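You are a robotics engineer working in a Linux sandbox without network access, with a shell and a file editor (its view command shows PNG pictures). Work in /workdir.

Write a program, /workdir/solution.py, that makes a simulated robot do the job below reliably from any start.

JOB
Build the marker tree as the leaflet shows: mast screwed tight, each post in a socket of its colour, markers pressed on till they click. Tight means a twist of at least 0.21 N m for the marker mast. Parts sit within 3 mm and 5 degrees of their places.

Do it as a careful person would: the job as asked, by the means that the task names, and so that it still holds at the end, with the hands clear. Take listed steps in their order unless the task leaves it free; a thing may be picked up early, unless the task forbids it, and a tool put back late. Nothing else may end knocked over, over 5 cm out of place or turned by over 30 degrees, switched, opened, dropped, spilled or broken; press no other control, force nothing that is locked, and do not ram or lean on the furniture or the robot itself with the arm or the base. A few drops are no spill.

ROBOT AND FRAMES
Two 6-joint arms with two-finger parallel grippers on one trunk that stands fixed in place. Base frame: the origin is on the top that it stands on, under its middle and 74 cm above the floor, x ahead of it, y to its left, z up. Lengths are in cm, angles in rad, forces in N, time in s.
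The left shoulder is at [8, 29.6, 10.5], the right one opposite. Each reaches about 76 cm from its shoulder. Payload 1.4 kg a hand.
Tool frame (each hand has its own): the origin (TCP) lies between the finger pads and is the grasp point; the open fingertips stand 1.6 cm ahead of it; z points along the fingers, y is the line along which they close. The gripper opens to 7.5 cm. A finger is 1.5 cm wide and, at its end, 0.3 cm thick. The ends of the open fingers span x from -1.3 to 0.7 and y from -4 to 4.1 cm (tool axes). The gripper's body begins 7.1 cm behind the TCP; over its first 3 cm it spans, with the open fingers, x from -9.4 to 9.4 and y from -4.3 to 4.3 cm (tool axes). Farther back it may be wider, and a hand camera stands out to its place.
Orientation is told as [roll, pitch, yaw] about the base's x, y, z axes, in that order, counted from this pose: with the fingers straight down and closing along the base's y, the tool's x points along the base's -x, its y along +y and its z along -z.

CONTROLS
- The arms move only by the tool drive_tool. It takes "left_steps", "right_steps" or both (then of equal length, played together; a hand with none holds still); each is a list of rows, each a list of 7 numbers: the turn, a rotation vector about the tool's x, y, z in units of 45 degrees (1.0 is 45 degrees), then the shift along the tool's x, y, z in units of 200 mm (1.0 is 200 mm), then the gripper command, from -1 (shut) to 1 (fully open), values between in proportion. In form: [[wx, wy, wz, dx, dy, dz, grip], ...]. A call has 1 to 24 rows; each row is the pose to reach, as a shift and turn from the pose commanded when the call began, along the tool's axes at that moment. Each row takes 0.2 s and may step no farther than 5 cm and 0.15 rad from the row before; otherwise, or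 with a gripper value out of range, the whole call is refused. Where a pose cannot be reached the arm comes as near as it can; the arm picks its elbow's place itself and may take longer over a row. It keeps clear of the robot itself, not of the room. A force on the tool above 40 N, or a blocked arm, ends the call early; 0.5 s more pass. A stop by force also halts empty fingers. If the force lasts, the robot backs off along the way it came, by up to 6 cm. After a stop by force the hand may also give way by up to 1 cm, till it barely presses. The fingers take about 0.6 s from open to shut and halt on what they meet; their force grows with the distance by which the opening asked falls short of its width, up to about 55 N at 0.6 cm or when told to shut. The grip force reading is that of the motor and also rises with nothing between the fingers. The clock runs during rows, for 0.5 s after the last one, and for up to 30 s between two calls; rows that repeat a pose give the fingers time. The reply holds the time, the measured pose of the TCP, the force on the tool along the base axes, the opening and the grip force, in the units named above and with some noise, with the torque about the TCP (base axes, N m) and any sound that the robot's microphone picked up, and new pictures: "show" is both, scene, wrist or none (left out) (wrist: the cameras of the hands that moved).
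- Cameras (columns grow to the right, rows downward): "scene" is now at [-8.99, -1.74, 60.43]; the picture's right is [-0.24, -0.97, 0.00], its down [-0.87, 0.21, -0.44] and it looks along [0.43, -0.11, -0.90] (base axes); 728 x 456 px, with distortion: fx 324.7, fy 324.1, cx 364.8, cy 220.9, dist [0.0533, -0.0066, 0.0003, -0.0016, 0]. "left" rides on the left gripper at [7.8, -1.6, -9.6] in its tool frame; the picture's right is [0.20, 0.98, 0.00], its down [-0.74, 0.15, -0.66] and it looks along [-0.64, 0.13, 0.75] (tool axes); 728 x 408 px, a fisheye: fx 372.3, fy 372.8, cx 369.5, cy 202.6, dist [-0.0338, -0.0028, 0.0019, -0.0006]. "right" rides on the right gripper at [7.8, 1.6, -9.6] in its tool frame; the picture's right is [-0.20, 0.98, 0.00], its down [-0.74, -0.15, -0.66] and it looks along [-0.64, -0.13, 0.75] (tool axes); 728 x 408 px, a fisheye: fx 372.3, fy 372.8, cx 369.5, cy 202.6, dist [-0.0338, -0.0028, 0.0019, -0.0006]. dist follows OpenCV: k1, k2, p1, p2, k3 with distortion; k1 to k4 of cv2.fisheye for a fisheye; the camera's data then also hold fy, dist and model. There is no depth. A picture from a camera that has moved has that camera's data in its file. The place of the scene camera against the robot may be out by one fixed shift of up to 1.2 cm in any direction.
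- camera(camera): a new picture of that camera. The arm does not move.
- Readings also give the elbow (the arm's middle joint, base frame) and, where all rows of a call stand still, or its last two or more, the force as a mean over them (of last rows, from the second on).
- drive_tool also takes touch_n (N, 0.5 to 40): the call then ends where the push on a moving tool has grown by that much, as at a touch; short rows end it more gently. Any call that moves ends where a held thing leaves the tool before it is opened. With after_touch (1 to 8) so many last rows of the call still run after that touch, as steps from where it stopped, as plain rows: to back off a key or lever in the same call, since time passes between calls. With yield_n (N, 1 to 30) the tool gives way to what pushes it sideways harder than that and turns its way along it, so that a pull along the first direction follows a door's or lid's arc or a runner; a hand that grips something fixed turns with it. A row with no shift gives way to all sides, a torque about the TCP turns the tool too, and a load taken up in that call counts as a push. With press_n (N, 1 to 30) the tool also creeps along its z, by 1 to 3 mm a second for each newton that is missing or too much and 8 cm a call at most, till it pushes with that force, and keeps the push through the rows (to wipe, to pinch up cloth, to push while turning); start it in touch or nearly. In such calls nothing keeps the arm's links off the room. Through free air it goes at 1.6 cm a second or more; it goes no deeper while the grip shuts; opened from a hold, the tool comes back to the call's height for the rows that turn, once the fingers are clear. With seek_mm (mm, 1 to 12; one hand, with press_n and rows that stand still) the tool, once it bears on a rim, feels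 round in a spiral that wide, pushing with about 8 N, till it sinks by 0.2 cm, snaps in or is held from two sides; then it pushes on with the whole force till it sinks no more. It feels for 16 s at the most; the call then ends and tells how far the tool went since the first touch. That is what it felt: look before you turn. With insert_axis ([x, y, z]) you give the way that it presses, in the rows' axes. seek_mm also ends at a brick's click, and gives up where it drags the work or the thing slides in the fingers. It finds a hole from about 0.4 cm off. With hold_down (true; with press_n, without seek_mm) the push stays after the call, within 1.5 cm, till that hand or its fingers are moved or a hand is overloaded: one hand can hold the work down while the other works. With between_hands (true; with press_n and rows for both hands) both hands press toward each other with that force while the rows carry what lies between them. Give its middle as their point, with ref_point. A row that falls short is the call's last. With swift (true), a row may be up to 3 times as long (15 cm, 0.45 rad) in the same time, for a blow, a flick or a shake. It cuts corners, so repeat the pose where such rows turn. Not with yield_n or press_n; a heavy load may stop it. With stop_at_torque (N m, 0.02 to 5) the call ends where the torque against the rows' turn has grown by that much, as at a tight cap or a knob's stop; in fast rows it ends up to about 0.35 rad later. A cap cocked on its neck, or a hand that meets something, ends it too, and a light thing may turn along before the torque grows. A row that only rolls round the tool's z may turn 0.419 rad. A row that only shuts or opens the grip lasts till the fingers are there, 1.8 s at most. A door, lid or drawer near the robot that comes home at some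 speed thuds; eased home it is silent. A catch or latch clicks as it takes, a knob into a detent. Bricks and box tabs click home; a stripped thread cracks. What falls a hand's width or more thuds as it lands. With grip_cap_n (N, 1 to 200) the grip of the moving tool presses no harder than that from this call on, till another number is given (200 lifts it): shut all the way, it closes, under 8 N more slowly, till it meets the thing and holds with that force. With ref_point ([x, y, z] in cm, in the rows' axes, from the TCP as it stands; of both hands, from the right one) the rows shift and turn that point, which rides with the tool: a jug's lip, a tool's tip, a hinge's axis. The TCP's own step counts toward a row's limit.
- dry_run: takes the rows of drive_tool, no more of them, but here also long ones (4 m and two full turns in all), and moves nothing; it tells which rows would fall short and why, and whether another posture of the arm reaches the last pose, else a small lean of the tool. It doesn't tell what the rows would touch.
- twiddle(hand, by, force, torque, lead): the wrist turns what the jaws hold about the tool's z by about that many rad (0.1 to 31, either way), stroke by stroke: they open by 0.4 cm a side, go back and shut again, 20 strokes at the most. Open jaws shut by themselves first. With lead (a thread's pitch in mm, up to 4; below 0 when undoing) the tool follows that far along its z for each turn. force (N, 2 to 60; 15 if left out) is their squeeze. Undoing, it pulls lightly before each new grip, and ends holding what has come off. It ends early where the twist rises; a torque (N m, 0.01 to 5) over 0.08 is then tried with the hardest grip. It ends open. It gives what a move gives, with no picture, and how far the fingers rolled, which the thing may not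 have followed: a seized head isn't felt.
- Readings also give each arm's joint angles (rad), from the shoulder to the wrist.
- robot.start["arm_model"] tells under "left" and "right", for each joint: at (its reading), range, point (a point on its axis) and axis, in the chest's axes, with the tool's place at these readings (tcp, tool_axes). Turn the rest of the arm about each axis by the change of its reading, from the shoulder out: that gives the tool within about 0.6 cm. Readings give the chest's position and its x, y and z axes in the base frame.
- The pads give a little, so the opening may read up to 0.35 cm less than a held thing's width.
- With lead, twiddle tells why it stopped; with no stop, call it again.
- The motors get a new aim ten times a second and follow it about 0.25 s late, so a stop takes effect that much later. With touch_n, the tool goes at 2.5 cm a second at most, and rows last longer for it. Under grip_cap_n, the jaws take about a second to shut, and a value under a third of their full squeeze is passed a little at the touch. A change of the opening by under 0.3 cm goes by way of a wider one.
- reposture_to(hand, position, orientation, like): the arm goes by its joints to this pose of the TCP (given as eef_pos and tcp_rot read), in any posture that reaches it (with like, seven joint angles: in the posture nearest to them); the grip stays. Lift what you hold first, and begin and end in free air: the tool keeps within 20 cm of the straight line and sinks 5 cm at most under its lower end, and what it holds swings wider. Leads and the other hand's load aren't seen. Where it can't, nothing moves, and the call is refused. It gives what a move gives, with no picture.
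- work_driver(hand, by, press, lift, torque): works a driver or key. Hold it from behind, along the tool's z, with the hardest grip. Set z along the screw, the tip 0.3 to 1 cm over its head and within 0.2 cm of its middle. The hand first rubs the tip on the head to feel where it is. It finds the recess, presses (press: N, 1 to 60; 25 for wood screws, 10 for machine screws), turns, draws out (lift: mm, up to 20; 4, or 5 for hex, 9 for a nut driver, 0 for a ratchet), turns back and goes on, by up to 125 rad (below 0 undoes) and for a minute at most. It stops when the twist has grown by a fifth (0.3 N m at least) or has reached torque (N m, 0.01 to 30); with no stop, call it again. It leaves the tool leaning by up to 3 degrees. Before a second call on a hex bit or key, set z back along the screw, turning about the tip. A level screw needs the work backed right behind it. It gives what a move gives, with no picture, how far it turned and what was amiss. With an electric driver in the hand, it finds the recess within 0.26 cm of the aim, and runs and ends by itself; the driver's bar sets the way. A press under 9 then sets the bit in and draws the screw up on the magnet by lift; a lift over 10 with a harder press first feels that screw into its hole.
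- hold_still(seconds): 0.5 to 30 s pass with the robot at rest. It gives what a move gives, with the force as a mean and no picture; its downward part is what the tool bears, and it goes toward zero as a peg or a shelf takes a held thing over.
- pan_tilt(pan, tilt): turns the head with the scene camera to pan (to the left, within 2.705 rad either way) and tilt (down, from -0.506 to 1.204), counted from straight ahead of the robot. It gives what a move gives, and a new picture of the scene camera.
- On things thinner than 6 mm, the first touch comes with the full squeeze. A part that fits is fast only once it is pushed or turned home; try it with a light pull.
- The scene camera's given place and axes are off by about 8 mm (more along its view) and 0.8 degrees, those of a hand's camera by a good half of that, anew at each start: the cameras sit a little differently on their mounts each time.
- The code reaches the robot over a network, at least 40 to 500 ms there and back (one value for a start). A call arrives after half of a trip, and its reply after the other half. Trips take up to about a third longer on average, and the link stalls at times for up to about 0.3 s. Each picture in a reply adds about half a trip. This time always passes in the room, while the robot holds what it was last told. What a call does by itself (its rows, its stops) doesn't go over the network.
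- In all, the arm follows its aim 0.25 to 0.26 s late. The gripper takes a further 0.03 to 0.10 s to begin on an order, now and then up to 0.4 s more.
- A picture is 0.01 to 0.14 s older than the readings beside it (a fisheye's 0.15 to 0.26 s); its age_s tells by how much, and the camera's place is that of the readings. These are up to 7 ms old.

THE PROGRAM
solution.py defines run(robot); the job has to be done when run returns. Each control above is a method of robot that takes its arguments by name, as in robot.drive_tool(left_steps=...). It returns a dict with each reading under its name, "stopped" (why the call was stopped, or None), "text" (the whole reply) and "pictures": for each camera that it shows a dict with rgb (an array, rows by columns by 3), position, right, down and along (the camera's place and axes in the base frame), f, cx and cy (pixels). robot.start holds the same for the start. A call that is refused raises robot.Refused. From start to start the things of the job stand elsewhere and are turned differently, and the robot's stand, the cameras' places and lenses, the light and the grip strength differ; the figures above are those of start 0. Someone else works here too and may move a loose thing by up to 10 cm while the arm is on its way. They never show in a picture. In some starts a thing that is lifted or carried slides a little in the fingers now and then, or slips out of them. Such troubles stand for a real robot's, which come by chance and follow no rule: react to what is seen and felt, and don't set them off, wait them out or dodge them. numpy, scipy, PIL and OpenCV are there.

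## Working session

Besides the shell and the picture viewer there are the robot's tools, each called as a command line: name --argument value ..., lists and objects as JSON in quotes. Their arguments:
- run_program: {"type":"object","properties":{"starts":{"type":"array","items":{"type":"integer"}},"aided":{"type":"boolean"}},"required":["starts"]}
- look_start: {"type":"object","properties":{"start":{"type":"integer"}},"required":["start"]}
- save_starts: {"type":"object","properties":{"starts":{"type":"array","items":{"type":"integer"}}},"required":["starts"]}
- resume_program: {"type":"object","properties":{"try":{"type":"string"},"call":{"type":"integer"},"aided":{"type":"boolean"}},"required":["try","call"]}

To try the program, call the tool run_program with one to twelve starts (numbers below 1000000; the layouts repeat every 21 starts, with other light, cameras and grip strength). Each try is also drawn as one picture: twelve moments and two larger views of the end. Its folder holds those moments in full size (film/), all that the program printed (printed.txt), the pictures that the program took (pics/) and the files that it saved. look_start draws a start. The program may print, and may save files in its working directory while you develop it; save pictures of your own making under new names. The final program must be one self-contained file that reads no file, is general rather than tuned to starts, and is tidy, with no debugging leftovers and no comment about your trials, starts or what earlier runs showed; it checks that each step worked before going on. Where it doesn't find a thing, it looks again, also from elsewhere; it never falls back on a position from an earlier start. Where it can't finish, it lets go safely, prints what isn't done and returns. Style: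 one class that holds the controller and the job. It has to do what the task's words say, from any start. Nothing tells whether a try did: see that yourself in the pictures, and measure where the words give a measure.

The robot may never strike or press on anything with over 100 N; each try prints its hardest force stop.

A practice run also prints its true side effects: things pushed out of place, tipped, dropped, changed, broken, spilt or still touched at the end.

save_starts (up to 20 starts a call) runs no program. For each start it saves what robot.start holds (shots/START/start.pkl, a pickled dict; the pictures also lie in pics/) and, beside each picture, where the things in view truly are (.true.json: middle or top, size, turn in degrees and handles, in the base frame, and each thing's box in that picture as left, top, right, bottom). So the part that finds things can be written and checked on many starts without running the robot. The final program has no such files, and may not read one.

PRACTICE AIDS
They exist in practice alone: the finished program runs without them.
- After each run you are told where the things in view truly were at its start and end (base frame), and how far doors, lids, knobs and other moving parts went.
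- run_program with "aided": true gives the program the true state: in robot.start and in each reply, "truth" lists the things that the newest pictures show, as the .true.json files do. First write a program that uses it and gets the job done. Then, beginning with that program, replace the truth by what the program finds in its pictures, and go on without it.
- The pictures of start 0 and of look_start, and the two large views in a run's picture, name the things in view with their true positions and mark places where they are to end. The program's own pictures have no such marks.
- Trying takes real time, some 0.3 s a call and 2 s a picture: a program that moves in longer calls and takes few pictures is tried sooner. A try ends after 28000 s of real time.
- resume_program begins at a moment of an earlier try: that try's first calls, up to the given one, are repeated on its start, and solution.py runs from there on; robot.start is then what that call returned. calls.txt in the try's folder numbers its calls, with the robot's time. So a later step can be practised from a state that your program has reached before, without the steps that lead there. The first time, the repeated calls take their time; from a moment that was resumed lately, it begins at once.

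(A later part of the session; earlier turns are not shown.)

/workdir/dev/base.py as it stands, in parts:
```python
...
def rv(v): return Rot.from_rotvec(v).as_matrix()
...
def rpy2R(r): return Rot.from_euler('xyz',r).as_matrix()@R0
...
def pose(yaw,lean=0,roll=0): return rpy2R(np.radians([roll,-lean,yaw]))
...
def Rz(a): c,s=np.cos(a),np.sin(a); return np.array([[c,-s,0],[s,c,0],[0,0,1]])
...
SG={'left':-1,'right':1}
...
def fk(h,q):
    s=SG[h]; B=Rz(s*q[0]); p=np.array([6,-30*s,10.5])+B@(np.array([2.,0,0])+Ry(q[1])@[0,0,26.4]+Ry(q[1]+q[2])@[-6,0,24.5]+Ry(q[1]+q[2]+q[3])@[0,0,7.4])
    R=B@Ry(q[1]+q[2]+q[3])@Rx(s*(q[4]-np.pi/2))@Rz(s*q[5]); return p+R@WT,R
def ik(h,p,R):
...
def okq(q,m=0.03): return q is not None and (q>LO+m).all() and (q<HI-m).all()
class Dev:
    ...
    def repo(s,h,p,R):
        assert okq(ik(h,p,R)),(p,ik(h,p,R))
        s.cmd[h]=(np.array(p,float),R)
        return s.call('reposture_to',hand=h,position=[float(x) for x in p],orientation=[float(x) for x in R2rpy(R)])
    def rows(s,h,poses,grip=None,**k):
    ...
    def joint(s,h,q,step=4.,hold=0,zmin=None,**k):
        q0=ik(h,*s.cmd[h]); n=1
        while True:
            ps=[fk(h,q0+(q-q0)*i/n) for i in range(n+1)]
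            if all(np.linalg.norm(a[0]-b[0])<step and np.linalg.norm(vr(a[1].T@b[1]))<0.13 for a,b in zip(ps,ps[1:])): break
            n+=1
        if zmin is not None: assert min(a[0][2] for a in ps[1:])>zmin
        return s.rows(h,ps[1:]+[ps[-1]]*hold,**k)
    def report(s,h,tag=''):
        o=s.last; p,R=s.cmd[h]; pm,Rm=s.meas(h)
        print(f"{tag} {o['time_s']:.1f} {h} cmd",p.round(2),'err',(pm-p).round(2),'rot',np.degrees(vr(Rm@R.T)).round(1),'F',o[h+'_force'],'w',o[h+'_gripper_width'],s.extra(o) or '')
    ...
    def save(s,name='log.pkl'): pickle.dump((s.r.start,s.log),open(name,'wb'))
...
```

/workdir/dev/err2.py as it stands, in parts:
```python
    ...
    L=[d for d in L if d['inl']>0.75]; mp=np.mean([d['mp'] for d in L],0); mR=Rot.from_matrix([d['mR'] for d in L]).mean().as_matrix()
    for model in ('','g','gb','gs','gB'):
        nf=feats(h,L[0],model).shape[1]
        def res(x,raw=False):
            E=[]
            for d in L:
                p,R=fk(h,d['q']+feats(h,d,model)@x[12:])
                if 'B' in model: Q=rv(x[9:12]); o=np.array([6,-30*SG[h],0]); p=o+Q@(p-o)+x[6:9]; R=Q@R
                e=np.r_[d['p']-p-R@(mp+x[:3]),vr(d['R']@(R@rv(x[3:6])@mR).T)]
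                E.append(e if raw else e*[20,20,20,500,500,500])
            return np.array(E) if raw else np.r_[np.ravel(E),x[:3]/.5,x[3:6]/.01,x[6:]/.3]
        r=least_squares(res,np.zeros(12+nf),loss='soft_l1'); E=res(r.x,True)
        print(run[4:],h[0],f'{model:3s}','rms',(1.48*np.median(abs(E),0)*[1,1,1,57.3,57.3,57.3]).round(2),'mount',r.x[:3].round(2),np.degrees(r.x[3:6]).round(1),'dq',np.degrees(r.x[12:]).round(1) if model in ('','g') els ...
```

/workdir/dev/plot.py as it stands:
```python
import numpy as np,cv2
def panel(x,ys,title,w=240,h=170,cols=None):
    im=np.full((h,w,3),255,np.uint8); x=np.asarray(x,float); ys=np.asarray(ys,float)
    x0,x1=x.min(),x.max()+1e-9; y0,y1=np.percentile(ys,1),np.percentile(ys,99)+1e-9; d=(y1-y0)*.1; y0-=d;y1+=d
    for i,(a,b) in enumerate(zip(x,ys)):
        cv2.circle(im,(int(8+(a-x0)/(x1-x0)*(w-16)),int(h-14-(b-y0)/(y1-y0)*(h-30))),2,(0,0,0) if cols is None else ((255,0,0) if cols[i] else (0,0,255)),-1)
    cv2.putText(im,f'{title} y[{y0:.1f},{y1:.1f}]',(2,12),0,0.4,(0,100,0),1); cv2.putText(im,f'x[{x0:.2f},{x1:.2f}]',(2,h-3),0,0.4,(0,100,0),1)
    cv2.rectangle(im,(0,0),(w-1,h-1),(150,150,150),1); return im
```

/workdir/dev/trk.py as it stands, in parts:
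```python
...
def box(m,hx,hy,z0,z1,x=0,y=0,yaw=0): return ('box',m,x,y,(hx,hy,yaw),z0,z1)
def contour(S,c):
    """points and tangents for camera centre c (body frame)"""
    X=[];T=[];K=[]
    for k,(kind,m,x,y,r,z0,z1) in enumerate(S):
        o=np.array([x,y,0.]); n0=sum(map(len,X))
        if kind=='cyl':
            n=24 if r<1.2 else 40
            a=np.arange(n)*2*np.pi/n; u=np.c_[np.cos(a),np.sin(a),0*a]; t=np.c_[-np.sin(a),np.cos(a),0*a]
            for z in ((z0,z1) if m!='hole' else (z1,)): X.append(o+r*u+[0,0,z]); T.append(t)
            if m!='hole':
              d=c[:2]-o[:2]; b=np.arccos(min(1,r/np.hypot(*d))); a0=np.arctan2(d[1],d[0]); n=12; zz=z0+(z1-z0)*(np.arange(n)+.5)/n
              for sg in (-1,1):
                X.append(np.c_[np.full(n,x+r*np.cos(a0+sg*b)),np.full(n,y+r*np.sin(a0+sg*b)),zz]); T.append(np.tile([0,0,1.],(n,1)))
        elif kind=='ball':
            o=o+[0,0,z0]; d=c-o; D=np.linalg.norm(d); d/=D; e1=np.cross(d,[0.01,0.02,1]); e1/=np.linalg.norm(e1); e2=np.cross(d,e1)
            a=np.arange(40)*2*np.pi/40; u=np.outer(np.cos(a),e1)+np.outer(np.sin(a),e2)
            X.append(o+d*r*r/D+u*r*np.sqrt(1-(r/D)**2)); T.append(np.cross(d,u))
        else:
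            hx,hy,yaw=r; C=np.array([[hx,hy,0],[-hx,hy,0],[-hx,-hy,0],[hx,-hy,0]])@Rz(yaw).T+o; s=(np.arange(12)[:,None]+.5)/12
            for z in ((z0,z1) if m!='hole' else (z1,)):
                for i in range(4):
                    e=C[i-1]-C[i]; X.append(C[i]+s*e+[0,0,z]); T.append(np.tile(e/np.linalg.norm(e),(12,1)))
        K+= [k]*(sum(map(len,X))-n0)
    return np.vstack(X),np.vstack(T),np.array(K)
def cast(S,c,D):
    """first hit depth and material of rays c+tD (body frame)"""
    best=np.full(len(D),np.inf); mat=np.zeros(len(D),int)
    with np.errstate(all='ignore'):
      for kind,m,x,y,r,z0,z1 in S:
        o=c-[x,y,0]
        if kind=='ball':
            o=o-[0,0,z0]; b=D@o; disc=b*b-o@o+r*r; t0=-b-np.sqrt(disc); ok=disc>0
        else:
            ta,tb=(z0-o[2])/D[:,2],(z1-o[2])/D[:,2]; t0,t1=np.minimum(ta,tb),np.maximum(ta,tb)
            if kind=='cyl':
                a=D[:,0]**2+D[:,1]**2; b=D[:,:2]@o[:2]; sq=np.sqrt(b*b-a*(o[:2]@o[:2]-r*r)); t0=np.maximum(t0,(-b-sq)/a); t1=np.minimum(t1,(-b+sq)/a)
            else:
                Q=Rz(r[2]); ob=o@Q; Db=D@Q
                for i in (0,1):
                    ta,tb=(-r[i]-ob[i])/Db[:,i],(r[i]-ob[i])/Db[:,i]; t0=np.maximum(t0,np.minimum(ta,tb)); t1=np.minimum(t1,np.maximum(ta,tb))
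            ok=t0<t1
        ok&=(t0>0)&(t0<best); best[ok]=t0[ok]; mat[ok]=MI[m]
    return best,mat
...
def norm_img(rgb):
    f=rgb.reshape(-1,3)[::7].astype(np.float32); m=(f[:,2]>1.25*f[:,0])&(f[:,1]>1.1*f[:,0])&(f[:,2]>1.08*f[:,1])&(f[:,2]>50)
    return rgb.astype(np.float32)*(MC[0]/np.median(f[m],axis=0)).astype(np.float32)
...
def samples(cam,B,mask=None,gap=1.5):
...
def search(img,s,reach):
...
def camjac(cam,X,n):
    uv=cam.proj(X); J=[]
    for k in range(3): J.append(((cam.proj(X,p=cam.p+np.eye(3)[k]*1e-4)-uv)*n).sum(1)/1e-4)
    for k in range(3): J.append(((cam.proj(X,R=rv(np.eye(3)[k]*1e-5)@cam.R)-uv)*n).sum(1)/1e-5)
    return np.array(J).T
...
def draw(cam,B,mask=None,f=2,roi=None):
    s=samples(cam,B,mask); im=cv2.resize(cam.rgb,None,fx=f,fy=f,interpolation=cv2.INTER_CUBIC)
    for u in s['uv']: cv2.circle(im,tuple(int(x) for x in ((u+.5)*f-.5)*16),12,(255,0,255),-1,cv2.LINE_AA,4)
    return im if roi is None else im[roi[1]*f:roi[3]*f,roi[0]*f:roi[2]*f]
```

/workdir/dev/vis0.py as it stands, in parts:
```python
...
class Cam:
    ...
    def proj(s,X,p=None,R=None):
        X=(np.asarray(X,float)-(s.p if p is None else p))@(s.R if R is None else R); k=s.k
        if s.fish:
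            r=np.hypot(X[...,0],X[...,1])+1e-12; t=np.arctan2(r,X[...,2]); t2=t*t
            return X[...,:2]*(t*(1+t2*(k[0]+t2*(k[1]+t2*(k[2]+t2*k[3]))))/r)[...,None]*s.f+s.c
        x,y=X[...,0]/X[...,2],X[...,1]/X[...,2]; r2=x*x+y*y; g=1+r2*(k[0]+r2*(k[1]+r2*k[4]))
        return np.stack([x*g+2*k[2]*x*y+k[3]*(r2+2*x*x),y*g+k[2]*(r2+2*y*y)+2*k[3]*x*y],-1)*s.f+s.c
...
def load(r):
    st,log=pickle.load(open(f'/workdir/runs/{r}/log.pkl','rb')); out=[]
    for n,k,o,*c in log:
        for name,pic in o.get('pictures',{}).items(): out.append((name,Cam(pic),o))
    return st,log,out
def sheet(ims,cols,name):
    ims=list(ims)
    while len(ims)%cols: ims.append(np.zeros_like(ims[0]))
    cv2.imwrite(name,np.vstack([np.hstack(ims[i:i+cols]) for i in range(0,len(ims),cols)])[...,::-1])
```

```bash
cd /workdir/dev; sed -i "s/for model in ('','g','gb','gs','gB')/for model in ('B','bB','gbB','gbsB')/; s/'dq',np.degrees(r.x\[12:\]).round(1) if model in ('','g') else ''/'base',r.x[6:9].round(2),np.degrees(r.x[9:12]).round(2),'\\\\n        dq',np.degrees(r.x[12:]).round(2)/; s/x\[6:\]\/.3\]/x[6:9]\/1,x[9:11]\/.05,x[11:12]\/.001,x[12:18]\/.1,x[18:]\/.02]/" err2.py; python3 err2.py
```

```text
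start1 l B   rms [0.06 0.06 0.04 0.14 0.16 0.14] mount [ 0.12  0.12 -0.52] [ 0.2  0.3 -0.1] base [ 1.68  0.56 -0.11] [ 0.21 -0.63  0.  ] 
        dq [-0.32  0.39  0.5   3.48 -1.4   1.95]
start1 l bB  rms [0.07 0.05 0.04 0.19 0.07 0.09] mount [ 0.13  0.13 -0.61] [ 0.2  0.4 -0.1] base [ 1.74  0.51 -0.27] [ 0.04 -0.83  0.  ] 
        dq [-0.31  0.64  0.3   3.66 -1.46  1.95 -0.11  0.   -0.01 -0.05 -0.14 -0.04]
start1 l gbB rms [0.05 0.03 0.03 0.1  0.08 0.07] mount [ 0.13  0.14 -0.52] [ 0.2  0.4 -0.1] base [ 1.78  0.4  -0.22] [-0.22 -0.91  0.  ] 
        dq [-0.28  0.65  0.57  3.5  -1.42  1.97  0.45 -0.16  1.19  0.72 -0.09 -0.05 -0.02 -0.01 -0.06 -0.04]
start1 l gbsB rms [0.05 0.03 0.03 0.1  0.08 0.08] mount [ 0.13  0.14 -0.52] [ 0.2  0.4 -0.1] base [ 1.78  0.42 -0.19] [-0.18 -0.92  0.  ] 
        dq [-0.31  0.66  0.32  3.38 -1.45  1.95  0.15  0.09  1.56  0.5  -0.11 -0.05 -0.04 -0.03 -0.05 -0.02  0.05  0.33  0.12  0.57 -0.2  -0.03]
start1 r B   rms [0.03 0.04 0.04 0.15 0.1  0.16] mount [ 0.69  0.08 -0.22] [-0.  -0.4 -0. ] base [-0.37  0.34 -0.37] [-0.16 -0.88  0.  ] 
        dq [ 0.56  0.11  0.18 -1.37  2.1  -1.39]
start1 r bB  rms [0.04 0.03 0.04 0.08 0.06 0.07] mount [ 0.7   0.08 -0.13] [-0.  -0.4 -0. ] base [-0.37  0.36 -0.27] [-0.06 -0.97  0.  ] 
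        dq [ 0.58  0.24  0.21 -1.38  2.14 -1.37 -0.11  0.04 -0.01 -0.08 -0.11 -0.02]
start1 r gbB rms [0.03 0.04 0.03 0.05 0.07 0.07] mount [ 0.7   0.08 -0.1 ] [-0.  -0.4 -0. ] base [-0.35  0.41  0.03] [ 0.05 -1.    0.  ] 
        dq [ 0.6   0.21  0.98 -2.09  2.18 -1.36  0.43 -0.03  0.75  0.54 -0.1   0.01 -0.01 -0.   -0.04 -0.01]
start1 r gbsB rms [0.03 0.04 0.04 0.06 0.07 0.07] mount [ 0.7   0.08 -0.09] [-0.  -0.4 -0. ] base [-0.35  0.41 -0.01] [ 0.04 -1.01  0.  ] 
        dq [ 0.6   0.22  1.02 -1.98  2.18 -1.36  0.19 -0.19  0.61  0.32 -0.09  0.   -0.02  0.   -0.04 -0.03 -0.01  0.27  0.06 -0.18 -0.23  0.03]
start22 l B   rms [0.06 0.05 0.03 0.15 0.16 0.2 ] mount [ 0.07  0.18 -0.66] [-0.1 -0.6 -0.1] base [ 1.69  0.47 -0.4 ] [ 0.16 -0.67  0.  ] 
        dq [-0.36  0.45  0.01  3.99 -1.41  2.44]
start22 l bB  rms [0.06 0.04 0.03 0.09 0.1  0.09] mount [ 0.07  0.19 -0.73] [-0.1 -0.6 -0.1] base [ 1.73  0.45 -0.51] [ 0.03 -0.89  0.  ] 
        dq [-0.38  0.72 -0.16  4.11 -1.49  2.41 -0.13  0.02  0.   -0.03 -0.15 -0.03]
start22 l gbB rms [0.05 0.04 0.03 0.07 0.09 0.08] mount [ 0.07  0.19 -0.64] [-0.1 -0.6 -0.1] base [ 1.75  0.37 -0.43] [-0.16 -0.95  0.  ] 
        dq [-0.38  0.71 -0.04  3.92 -1.46  2.42  0.29 -0.    1.04  0.62 -0.11 -0.02 -0.02 -0.   -0.07 -0.03]
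start22 l gbsB rms [0.04 0.04 0.02 0.06 0.09 0.06] mount [ 0.07  0.19 -0.65] [-0.1 -0.6 -0.1] base [ 1.76  0.37 -0.43] [-0.15 -0.95  0.  ] 
        dq [-0.4   0.72 -0.17  3.9  -1.47  2.41  0.07  0.12  1.16  0.42 -0.13 -0.02 -0.02 -0.01 -0.07  0.    0.05  0.2   0.01  0.18 -0.19 -0.04]
start22 r B   rms [0.04 0.04 0.06 0.11 0.09 0.15] mount [-0.08 -0.51  0.13] [ 0.3 -0.3  0.1] base [-0.39  0.35 -0.34] [-0.17 -0.9   0.  ] 
        dq [ 0.5   0.11  0.24 -1.44  2.09 -1.43]
start22 r bB  rms [0.03 0.03 0.05 0.12 0.07 0.06] mount [-0.07 -0.52  0.22] [ 0.4 -0.3  0.1] base [-0.37  0.36 -0.37] [-0.06 -1.    0.  ] 
        dq [ 0.56  0.27 -0.06 -1.14  2.12 -1.38 -0.11  0.02 -0.02 -0.08 -0.13 -0.01]
start22 r gbB rms [0.02 0.03 0.03 0.07 0.06 0.06] mount [-0.07 -0.52  0.26] [ 0.4 -0.3  0.1] base [-0.35  0.4  -0.12] [ 0.04 -1.04  0.  ] 
        dq [ 0.59  0.24  0.61 -1.71  2.16 -1.36  0.38 -0.08  0.58  0.59 -0.1  -0.01 -0.02 -0.03 -0.05 -0.01]
start22 r gbsB rms [0.02 0.03 0.03 0.08 0.06 0.06] mount [-0.07 -0.52  0.26] [ 0.4 -0.3  0.1] base [-0.35  0.4  -0.11] [ 0.04 -1.04  0.  ] 
        dq [ 0.6   0.25  0.63 -1.73  2.16 -1.36  0.18 -0.09  0.58  0.32 -0.1  -0.02 -0.02 -0.03 -0.05 -0.   -0.    0.23  0.05  0.01 -0.27 -0.  ]
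```

```bash
cd /workdir; cat > dev/e3.py <<'E'
def run(robot):
    d=Dev(robot)
    try:
        d.repo('right',[33,-29,17],pose(0,15)); d.repo('left',[33,29,17],pose(0,15))
        for h,p in (('left',[24,20,15]),('right',[16,-10,14])):
            d.joint(h,ik(h,p,pose(SG[h]*(55 if h=='right' else 10),0)))
            for g in (1,0.5,0,-0.4,-0.7,-1):
                d.rows(h,[d.cmd[h]]*5,grip=g,show='wrist'); d.report(h)
            d.rows(h,[d.cmd[h]]*5,grip=1)
        d.joint('left',ik('left',[26,22,14],pose(-40,30)))
        for yaw in (-45,0,45,90,135):
            p=np.array([27,-10,14.])+ (pose(yaw,0)@[4.4,0,0])
            d.joint('right',ik('right',p,pose(yaw,0)),grip=1 if yaw!=90 else -0.6)
            for lp,ly,ll in (([18,16,17],-70,45),([34,14,12],-105,35)):
                d.joint('left',ik('left',lp,pose(ly,ll)),hold=2,show='wrist'); d.report('left')
    finally:
        d.save()
E
python3 - <<'E'
import sys; sys.path.insert(0,'/workdir/dev')
from base import *
print(ik('left',[24,20,15],pose(-10)),ik('right',[16,-10,14],pose(55)),ik('left',[26,22,14],pose(-40,30)))
for yaw in (-45,0,45,90,135): print(okq(ik('right',np.array([27,-10,14.])+ (pose(yaw,0)@[4.4,0,0]),pose(yaw,0))))
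for lp,ly,ll in (([18,16,17],-70,45),([34,14,12],-105,35)): print(okq(ik('left',lp,pose(ly,ll))))
E
cat dev/base.py dev/e3.py > solution.py
```

```text
[ 0.449 -0.088  1.811  1.419  1.571  0.275] [ 1.083 -0.018  1.784  1.376  1.571  0.123] [ 0.299 -0.519  2.183  0.99   1.375 -0.35 ]
True
True
True
True
True
True
True
```

run_program --starts '[1]' --aided true

```text
start 1: the program ran to its end; ended at 79 s after 34 calls; force stops 0; side effects: none; picture: runs/006_start1/film.png
truly, at the start (base frame, cm): marker spider middle [32.4, 13.1, 1.0], turned 9.0 degrees; clamp collar middle [17.9, 8.2, 0.5], turned -151.0 degrees; red post middle [29.0, -20.7, 3.5], turned -90.0 degrees; blue post middle [29.0, -40.3, 5.6], turned -90.0 degrees; yellow post middle [29.0, -30.5, 4.5], turned -90.0 degrees; red post middle [29.0, -35.4, 3.5], turned -90.0 degrees; blue post middle [29.0, -25.6, 5.6], turned -90.0 degrees; yellow post middle [29.0, -45.2, 4.5], turned -90.0 degrees; marker mast middle [36.5, -10.3, 5.4], turned 9.0 degrees; small marker middle [20.3, -16.5, 1.0], turned 153.0 degrees; small marker middle [36.3, -30.9, 1.0], turned -54.0 degrees; small marker middle [33.6, -26.5, 1.0], turned -51.0 degrees; small marker middle [39.5, -37.3, 1.0], turned 15.0 degrees; small marker middle [24.3, -14.1, 1.0], turned 96.0 degrees; small marker middle [16.9, -32.5, 1.0], turned -55.0 degrees; large marker middle [48.9, 22.8, 1.5], turned 44.0 degrees
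truly, at the end (base frame, cm): marker spider middle [32.4, 13.1, 1.0], turned 9.0 degrees; clamp collar middle [17.9, 8.2, 0.5], turned -151.0 degrees; red post middle [29.0, -20.7, 3.5], turned -90.0 degrees; blue post middle [29.0, -40.3, 5.6], turned -90.0 degrees; yellow post middle [29.0, -30.5, 4.5], turned -90.0 degrees; red post middle [29.0, -35.4, 3.5], turned -90.0 degrees; blue post middle [29.0, -25.6, 5.6], turned -90.0 degrees; yellow post middle [29.0, -45.2, 4.5], turned -90.0 degrees; marker mast middle [36.5, -10.3, 5.4], turned 9.0 degrees; small marker middle [20.3, -16.5, 1.0], turned 153.0 degrees; small marker middle [36.3, -30.9, 1.0], turned -54.0 degrees; small marker middle [33.6, -26.5, 1.0], turned -51.0 degrees; small marker middle [39.5, -37.3, 1.0], turned 15.0 degrees; small marker middle [24.3, -14.1, 1.0], turned 96.0 degrees; small marker middle [16.9, -32.5, 1.0], turned -55.0 degrees; large marker middle [48.9, 22.8, 1.5], turned 44.0 degrees
 6.2 left cmd [24. 20. 15.] err [0.03 0.08 0.16] rot [-0.2 -0.1  0.2] F [1.2, -0.1, 0.3] w 7.49 
 8.5 left cmd [24. 20. 15.] err [0.04 0.08 0.15] rot [-0.2 -0.1  0.2] F [0.7, -0.1, 0.9] w 5.6 
 10.7 left cmd [24. 20. 15.] err [-0.01  0.13  0.14] rot [-0.2 -0.1  0.2] F [0.3, -0.2, 0.3] w 3.81 
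 13.0 left cmd [24. 20. 15.] err [-0.02  0.12  0.14] rot [-0.2 -0.1  0.2] F [1.0, -1.0, 1.1] w 2.34 
 15.2 left cmd [24. 20. 15.] err [-0.04  0.11  0.16] rot [-0.2 -0.1  0.2] F [1.1, -0.6, 0.9] w 1.08 
 17.4 left cmd [24. 20. 15.] err [-0.04  0.11  0.15] rot [-0.2 -0.1  0.2] F [0.6, -0.2, 0.1] w 0.02 
 24.1 right cmd [ 16. -10.  14.] err [-0.12  0.18 -0.09] rot [ 0.6 -0.3  0.3] F [-0.2, -1.0, 0.3] w 7.5 
 26.3 right cmd [ 16. -10.  14.] err [-0.15  0.15 -0.09] rot [ 0.4 -0.3  0.3] F [1.5, -0.5, -0.7] w 5.62 
 28.6 right cmd [ 16. -10.  14.] err [-0.21  0.08 -0.1 ] rot [ 0.3 -0.   0. ] F [0.3, -0.1, 0.5] w 3.78 
 30.8 right cmd [ 16. -10.  14.] err [-0.21  0.06 -0.11] rot [ 0.3 -0.   0. ] F [0.7, 0.8, 1.3] w 2.27 
 33.1 right cmd [ 16. -10.  14.] err [-0.21  0.07 -0.11] rot [ 0.2 -0.   0.1] F [0.4, -0.1, 0.3] w 1.1 
 35.4 right cmd [ 16. -10.  14.] err [-0.22  0.07 -0.11] rot [ 0.2 -0.   0.1] F [0.3, 0.1, -0.6] w 0.0 
 45.8 left cmd [18. 16. 17.] err [0.25 0.21 0.08] rot [ 0.1 -0.1  0.7] F [1.2, -0.2, 1.0] w 7.48 
 48.6 left cmd [34. 14. 12.] err [-0.21 -0.08  0.19] rot [ 0.  -0.3 -0.1] F [-1.5, 0.1, -1.4] w 7.48 
 53.5 left cmd [18. 16. 17.] err [-0.16  0.16 -0.07] rot [ 0.5 -0.1  0.2] F [-0.8, -0.9, 1.2] w 7.48 
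 56.1 left cmd [34. 14. 12.] err [-0.01  0.08 -0.1 ] rot [ 0.  -0.3 -0.2] F [-2.4, -1.0, -1.1] w 7.48 
 61.0 left cmd [18. 16. 17.] err [0.03 0.21 0.18] rot [0.3 0.1 0.1] F [-0.3, -1.5, 1.6] w 7.48 
 63.6 left cmd [34. 14. 12.] err [-0.03 -0.04  0.3 ] rot [ 0.  -0.3  0.1] F [-1.0, -0.2, -1.0] w 7.48 
 68.5 left cmd [18. 16. 17.] err [-0.2  -0.02 -0.07] rot [ 0.3  0.1 -0. ] F [0.4, 0.7, 0.2] w 7.48 
 71.2 left cmd [34. 14. 12.] err [-0.03 -0.02 -0.22] rot [-0.3 -0.6 -0.1] F [-0.6, -1.4, -0.9] w 7.48 
 76.2 left cmd [18. 16. 17.] err [-0.01  0.05  0.14] rot [0.1 0.  0.2] F [-0.2, 0.1, 0.8] w 7.48 
 78.8 left cmd [34. 14. 12.] err [-0.16 -0.07 -0.04] rot [-0.2 -0.4 -0. ] F [-1.0, 0.4, -0.4] w 7.48
```

```bash
cd /workdir/dev; cat > cal1.py <<'E'
from vis0 import *
CAL={'left':([0.12,0.12,-0.52],[0.2,0.3,-0.1],[1.68,0.56,-0.11],[0.21,-0.63,0],[-0.32,0.39,0.5,3.48,-1.4,1.95]),
     'right':([0.69,0.08,-0.22],[0,-0.4,0],[-0.37,0.34,-0.37],[-0.16,-0.88,0],[0.56,0.11,0.18,-1.37,2.1,-1.39])}
def truetool(h,o):
    mp,mr,bp,br,dq=CAL[h]; p,R=fk(h,ik(h,o[h+'_eef_pos'],rpy2R(o[h+'_tcp_rot']))+np.radians(dq)); Q=rv(np.radians(br)); oo=np.array([6,-30*SG[h],0]); return oo+Q@(p-oo)+bp,Q@R
def fixcam(h,c,o):
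    tp,tR=np.array(o[h+'_eef_pos']),rpy2R(o[h+'_tcp_rot']); mp=(c.p-tp)@tR; mR=tR.T@c.R; p,R=truetool(h,o)
    c.p=p+R@(mp+CAL[h][0]); c.R=R@rv(np.radians(CAL[h][1]))@mR
E
python3 - <<'E'
from cal1 import *
st,log,P=load('006_start1'); ims=[]
for i in (12,14,16,18,20,21):
    n,c,o=P[i]; fixcam(n,c,o); p,R=truetool('right',o)
    # pinhole view centred on the other hand
    z=p+R@[0,0,-8]-c.p; D=np.linalg.norm(z); z/=D; x=np.cross(z,[0,0,1.]); x/=np.linalg.norm(x); y=np.cross(z,x); F=19*D
    u,v=np.meshgrid(np.arange(480)-240,np.arange(480)-240); rays=u[...,None]*x+v[...,None]*y+F*z
    uv=c.proj(c.p+rays).astype(np.float32); im=cv2.remap(c.rgb,uv[...,0],uv[...,1],cv2.INTER_CUBIC); im=(255*(im/255)**0.55).astype(np.uint8)
    def pp(X): X=p+R@X-c.p; return (int(240+F*(X@x)/(X@z)),int(240+F*(X@y)/(X@z)))
    zz=z@R; ax=0 if abs(zz[1])>abs(zz[0]) else 1
    for a in range(-12,13,2):
        for b in range(-20,3,2):
            X=np.zeros(3); X[ax]=a; X[2]=b; cv2.circle(im,pp(X),2 if (a and b) else 3,(255,0,255) if a%4==0 and b%4==0 else (0,255,0),-1)
    X=np.zeros(3); X[ax]=8; cv2.putText(im,'xy'[ax]+'+8',pp(X),0,0.5,(255,255,0),1); cv2.putText(im,str(zz.round(2)),(3,470),0,0.5,(255,255,0),1)
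    ims.append(im)
sheet(ims,3,'a.png')
sheet([(255*(P[i][1].rgb/255)**0.6).astype(np.uint8) for i in (6,8,10,11)],2,'b.png')
E
```

```text
(no output)
```

View /workdir/dev/a.png

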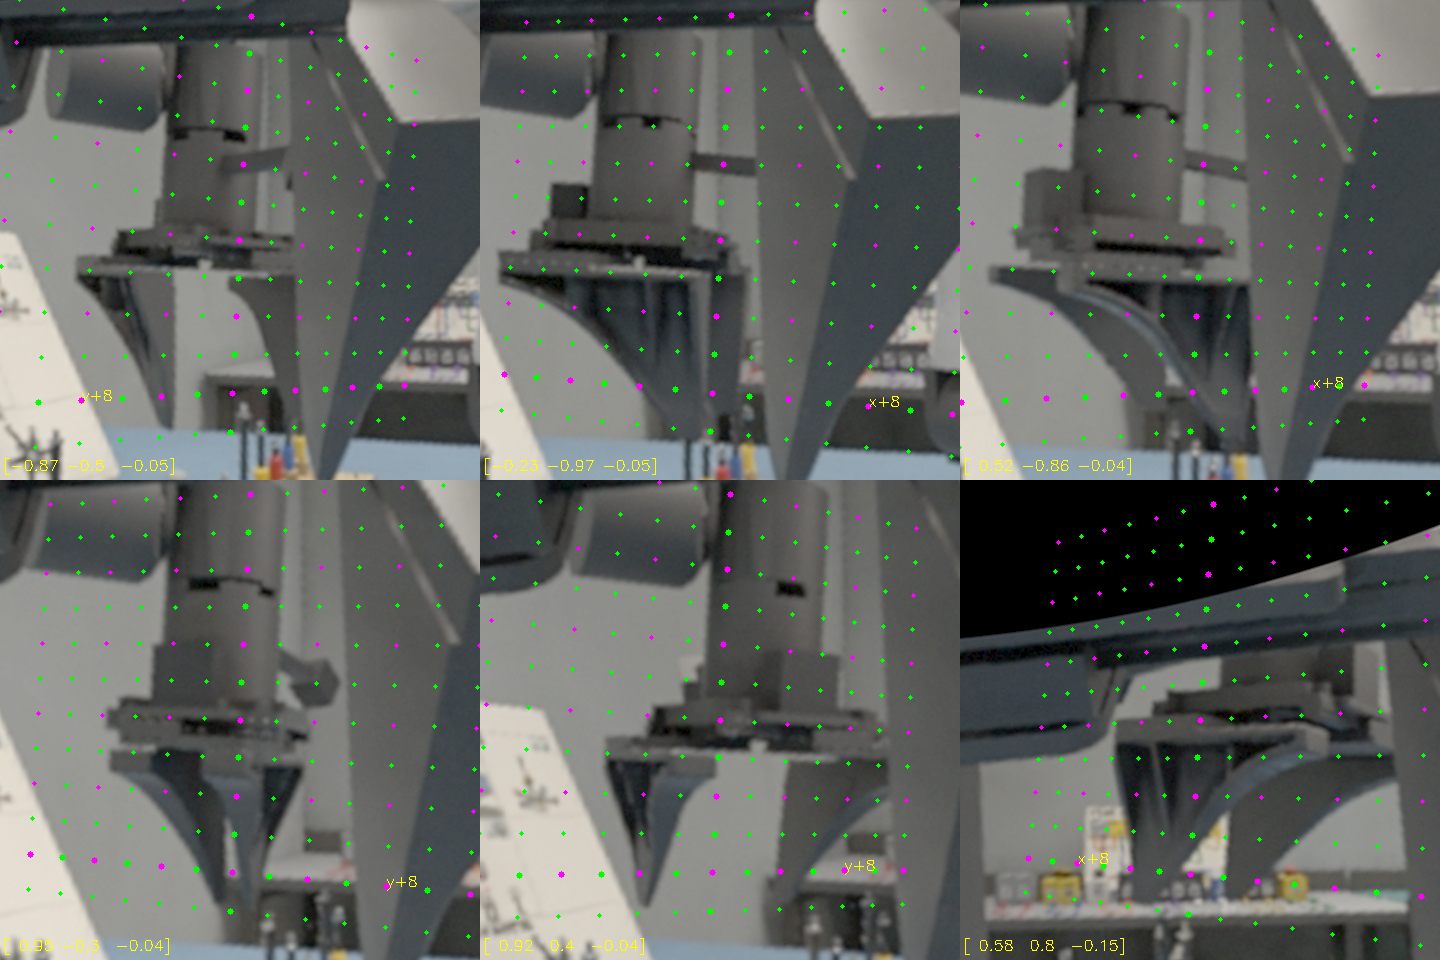

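View /workdir/dev/b.png

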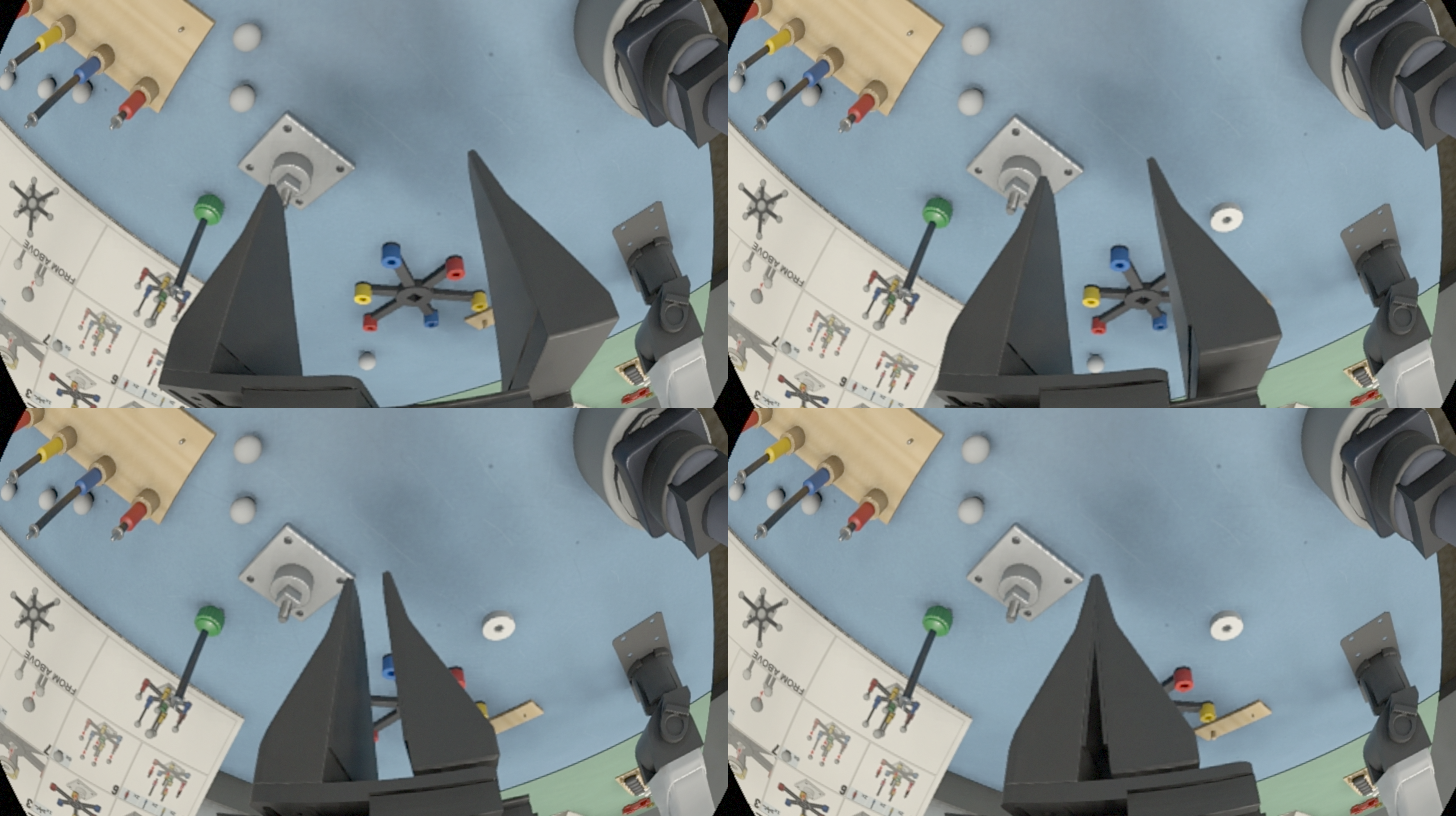

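```bash
cd /workdir/dev; python3 - <<'E'
s=open('trk.py').read()
s=s.replace("def contour(S,c):","def taper(m,a,b): return ('taper',m,0,0,(tuple(a),tuple(b)),a[4],b[4])\ndef corners(r): return np.array([[[x0,y0,z],[x1,y0,z],[x1,y1,z],[x0,y1,z]] for x0,x1,y0,y1,z in r])\ndef contour(S,c):")
s=s.replace("        elif kind=='ball':\n            o=o+[0,0,z0]","""        elif kind=='taper':
            C=corners(r)
            for i in range(4):
                for A,B_,n in ((C[0,i],C[1,i],24),(C[0,i],C[0,i-1],6),(C[1,i],C[1,i-1],6)):
                    e=B_-A; X.append(A+(np.arange(n)[:,None]+.5)/n*e); T.append(np.tile(e/np.linalg.norm(e),(n,1)))
        elif kind=='ball':
            o=o+[0,0,z0]""")
s=s.replace("            else:\n                Q=Rz(r[2])","""            elif kind=='taper':
                a,b=np.array(r)
                for i in range(4):
                    sl=(b[i]-a[i])/(b[4]-a[4]); sg=1 if i%2 else -1; f0=sg*(o[i//2]-a[i]-sl*(o[2]-a[4])); fd=sg*(D[:,i//2]-sl*D[:,2]); t=-f0/fd
                    t0=np.where(fd<0,np.maximum(t0,t),t0); t1=np.where(fd>0,np.minimum(t1,t),t1)
            else:
                Q=Rz(r[2])""")
open('trk.py','w').write(s)
E
cat > fing.py <<'E'
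from trk import *
F=dict(xa0=-0.3,xb0=0.25,t0=0.28,z0=1.6,xa1=-1.6,xb1=0.5,t1=0.6,z1=-0.7,xa2=-4.5,xb2=0.7,t2=2.0,z2=-4.2,xb3=0.7,t3=2.3)
def fingers(g,w):
    S=[]
    for sg in (-1,1):
        def sec(xa,xb,t,z): y=sorted([sg*w/2,sg*(w/2+t)]); return (xa,xb,y[0],y[1],z)
        L=[sec(g[f'xa{i}'],g[f'xb{i}'],g[f't{i}'],g[f'z{i}']) for i in range(3)]
        S+=[taper('finger',L[1],L[0]),taper('finger',L[2],L[1])]
    return S
def toolcam(h,c,o):
    tp,tR=np.array(o[h+'_eef_pos']),rpy2R(o[h+'_tcp_rot']); c.p=(c.p-tp)@tR; c.R=tR.T@c.R
if __name__=='__main__':
    st,log,P=load('006_start1'); ims=[]
    for i in (0,4,6,8,10,11):
        n,c,o=P[i]; toolcam(n,c,o); c.p+={'left':[0.12,0.12,-0.52],'right':[0.69,0.08,-0.22]}[n]; B=[(fingers(F,o[n+'_gripper_width']),np.zeros(3),np.eye(3))]
        ims.append(draw(c,B,None,1))
        if i==0: print(c.p,c.R)
    sheet(ims,2,'a.png')
E
python3 fing.py
```

```text
[  7.969  -1.532 -10.181] [[ 0.202 -0.739 -0.642]
 [ 0.979  0.153  0.133]
 [-0.    -0.656  0.755]]
```

View /workdir/dev/a.png

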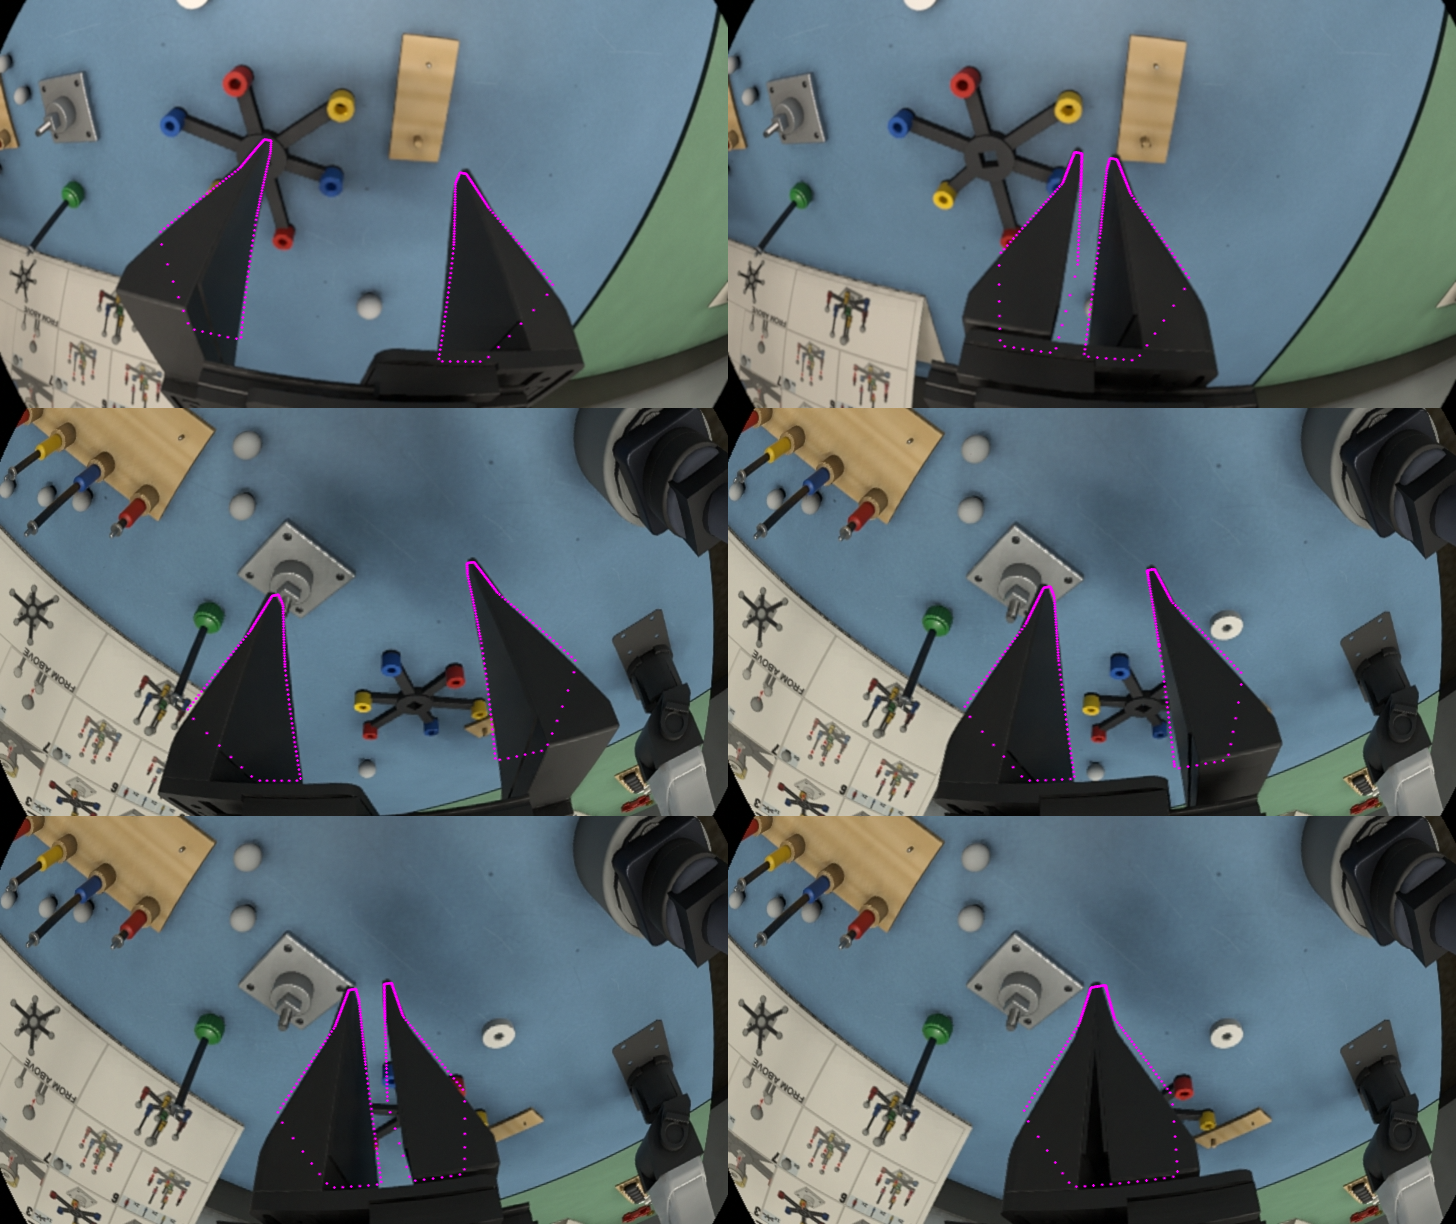

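```bash
cd /workdir/dev; cat > fing.py <<'E'
from trk import *
F=dict(xa0=-0.3,xb0=0.25,t0=0.25,z0=1.7,s0=0,xa1=-1.6,xb1=0.5,t1=0.6,z1=-0.7,s1=0.03,xa2=-5.5,xb2=0.7,t2=2.5,z2=-5.5,s2=0.2)
def fingers(g,w):
    S=[]
    for sg in (-1,1):
        def sec(xa,xb,t,z,s): y=sorted([sg*(w/2+s),sg*(w/2+t)]); return (xa,xb,y[0],y[1],z)
        L=[sec(g[f'xa{i}'],g[f'xb{i}'],g[f't{i}'],g[f'z{i}'],g[f's{i}']) for i in range(3)]
        S+=[taper('finger',L[1],L[0]),taper('finger',L[2],L[1])]
    return S
def toolcam(h,c,o):
    tp,tR=np.array(o[h+'_eef_pos']),rpy2R(o[h+'_tcp_rot']); c.p=(c.p-tp)@tR; c.R=tR.T@c.R
if __name__=='__main__':
    st,log,P=load('006_start1'); groups=[]
    for h,r in (('left',range(0,6)),('right',range(6,12))): groups.append((h,[(P[i][1],P[i][2]) for i in r]))
    for s in range(21):
        d=pickle.load(open(f'../shots/{s}/start.pkl','rb'))
        for h in ('left','right'): groups.append((h,[(Cam(d['pictures'][h]),d)]))
    mask=np.zeros((408,728),bool); mask[310:]=True; I=np.eye(3); Z=np.zeros(3)
    GG=[]
    for h,L in groups:
        for c,o in L:
            toolcam(h,c,o); c.p0,c.R0=c.p.copy(),c.R.copy(); c.img=norm_img(c.rgb) if (c.rgb[...,2]>1.3*c.rgb[...,0]).mean()>.1 else c.rgb.astype(np.float32)
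        c,o=L[0]; B=[(fingers(F,o[h+'_gripper_width']),Z,I)]; best=(-1,)
        s=samples(c,B,mask); im=cv2.GaussianBlur(c.img,(0,0),1.5); gx=cv2.Sobel(im,cv2.CV_32F,1,0)/8; gy=cv2.Sobel(im,cv2.CV_32F,0,1)/8
        g=np.arange(-0.9,0.91,0.09); D=np.stack(np.meshgrid(g,g,g),-1).reshape(-1,3); k=slice(None,None,2)
        uv=c.proj(s['X'][None,k]-D[:,None]).round().astype(int); u,v=uv[...,0].clip(0,727),uv[...,1].clip(0,407)
        sc=np.clip(((gx[v,u]*s['n'][k,0,None]+gy[v,u]*s['n'][k,1,None])*s['d'][k]).sum(-1),-5,8).mean(1)
        GG.append(np.r_[D[sc.argmax()],0,0,0])
    keys=[k for k in F if k not in('z2',)]; F0=dict(F); Pr=np.diag([1/.3**2]*3+[1/.005**2]*3)
    for reach in (6,4,3,3,2,2,2):
        H=np.eye(len(keys))/.3**2; g=np.array([(F0[k]-F[k])/.09 for k in keys]); keep=[]; inl=[]
        for (h,L),m in zip(groups,GG):
            A=Pr.copy(); b=-Pr@m; C=np.zeros((len(keys),6))
            for c,o in L:
                c.p=c.p0+m[:3]; c.R=rv(m[3:])@c.R0; w_=o[h+'_gripper_width']; B=[(fingers(F,w_),Z,I)]; s=samples(c,B,mask); off,w=search(c.img,s,reach)
                Jc=camjac(c,s['X'],s['n']); Jg=np.array([((c.proj(contour(fingers({**F,k:F[k]+1e-3},w_),c.p)[0][s['i']])-s['uv'])*s['n']).sum(1)/1e-3 for k in keys]).T
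                ww=w/(1+(off/(reach/2.5))**2)**2/4; A+=Jc.T@(Jc*ww[:,None]); b+=Jc.T@(ww*off); C+=Jg.T@(Jc*ww[:,None]); H+=Jg.T@(Jg*ww[:,None]); g+=Jg.T@(ww*off); inl.append(((abs(off)<.7)&(w>0)).mean())
            Ai=np.linalg.inv(A); H-=C@Ai@C.T; g-=C@Ai@b; keep.append((Ai,b,C))
        x=np.linalg.solve(H,g)
        for k,d in zip(keys,x): F[k]+=d
        for m,(Ai,b,C) in zip(GG,keep): m+=Ai@(b-C.T@x)
        print(reach,np.median(inl),min(inl))
    print({k:round(float(v),3) for k,v in F.items()}); GG=np.array(GG)*[1,1,1,57.3,57.3,57.3]; print(GG[:6].round(2),GG.mean(0),GG.std(0),abs(GG).max(0))
    print('sd',np.sqrt(np.diag(keep[1][0]))*[1,1,1,57,57,57],np.sqrt(np.diag(keep[5][0]))*[1,1,1,57,57,57])
    sheet([draw(c,[(fingers(F,o['right_gripper_width']),Z,I)],mask,2,(230,130,530,330)) for c,o in [groups[1][1][i] for i in (0,3,4,5)]],2,'a.png')
E
OMP_NUM_THREADS=1 python3 fing.py
```

```text
6 0.09891319891319891 0.042328042328042326
4 0.5534180332792695 0.00980392156862745
3 0.8507814172554057 0.04672897196261682
3 0.8882037621678505 0.04672897196261682
2 0.8955745341614907 0.04716981132075472
2 0.8869565217391304 0.04716981132075472
2 0.8866773675762439 0.04716981132075472
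{'xa0': -0.533, 'xb0': 0.641, 't0': 0.28, 'z0': 1.461, 's0': -0.003, 'xa1': -2.893, 'xb1': 0.641, 't1': 0.757, 'z1': -1.211, 's1': 0.071, 'xa2': -6.152, 'xb2': 0.673, 't2': 2.522, 'z2': -5.5, 's2': 0.337}
[[ 0.18  0.13 -0.6   0.09  0.24 -0.05]
 [ 0.77  0.1  -0.08 -0.01 -0.24  0.04]
 [ 0.83  0.11 -0.06 -0.18  0.09 -0.  ]
 [-0.09 -0.08  0.02  0.17 -0.08 -0.1 ]
 [ 0.17  0.14 -0.58  0.07  0.17 -0.04]
 [ 0.72  0.06 -0.11  0.09 -0.12  0.03]] [ 0.038  0.014  0.005 -0.038  0.002  0.006] [0.452 0.304 0.377 0.18  0.112 0.122] [1.043 0.588 0.905 0.455 0.242 0.355]
sd [0.024 0.026 0.031 0.078 0.14  0.115] [0.038 0.062 0.049 0.16  0.215 0.228]
```

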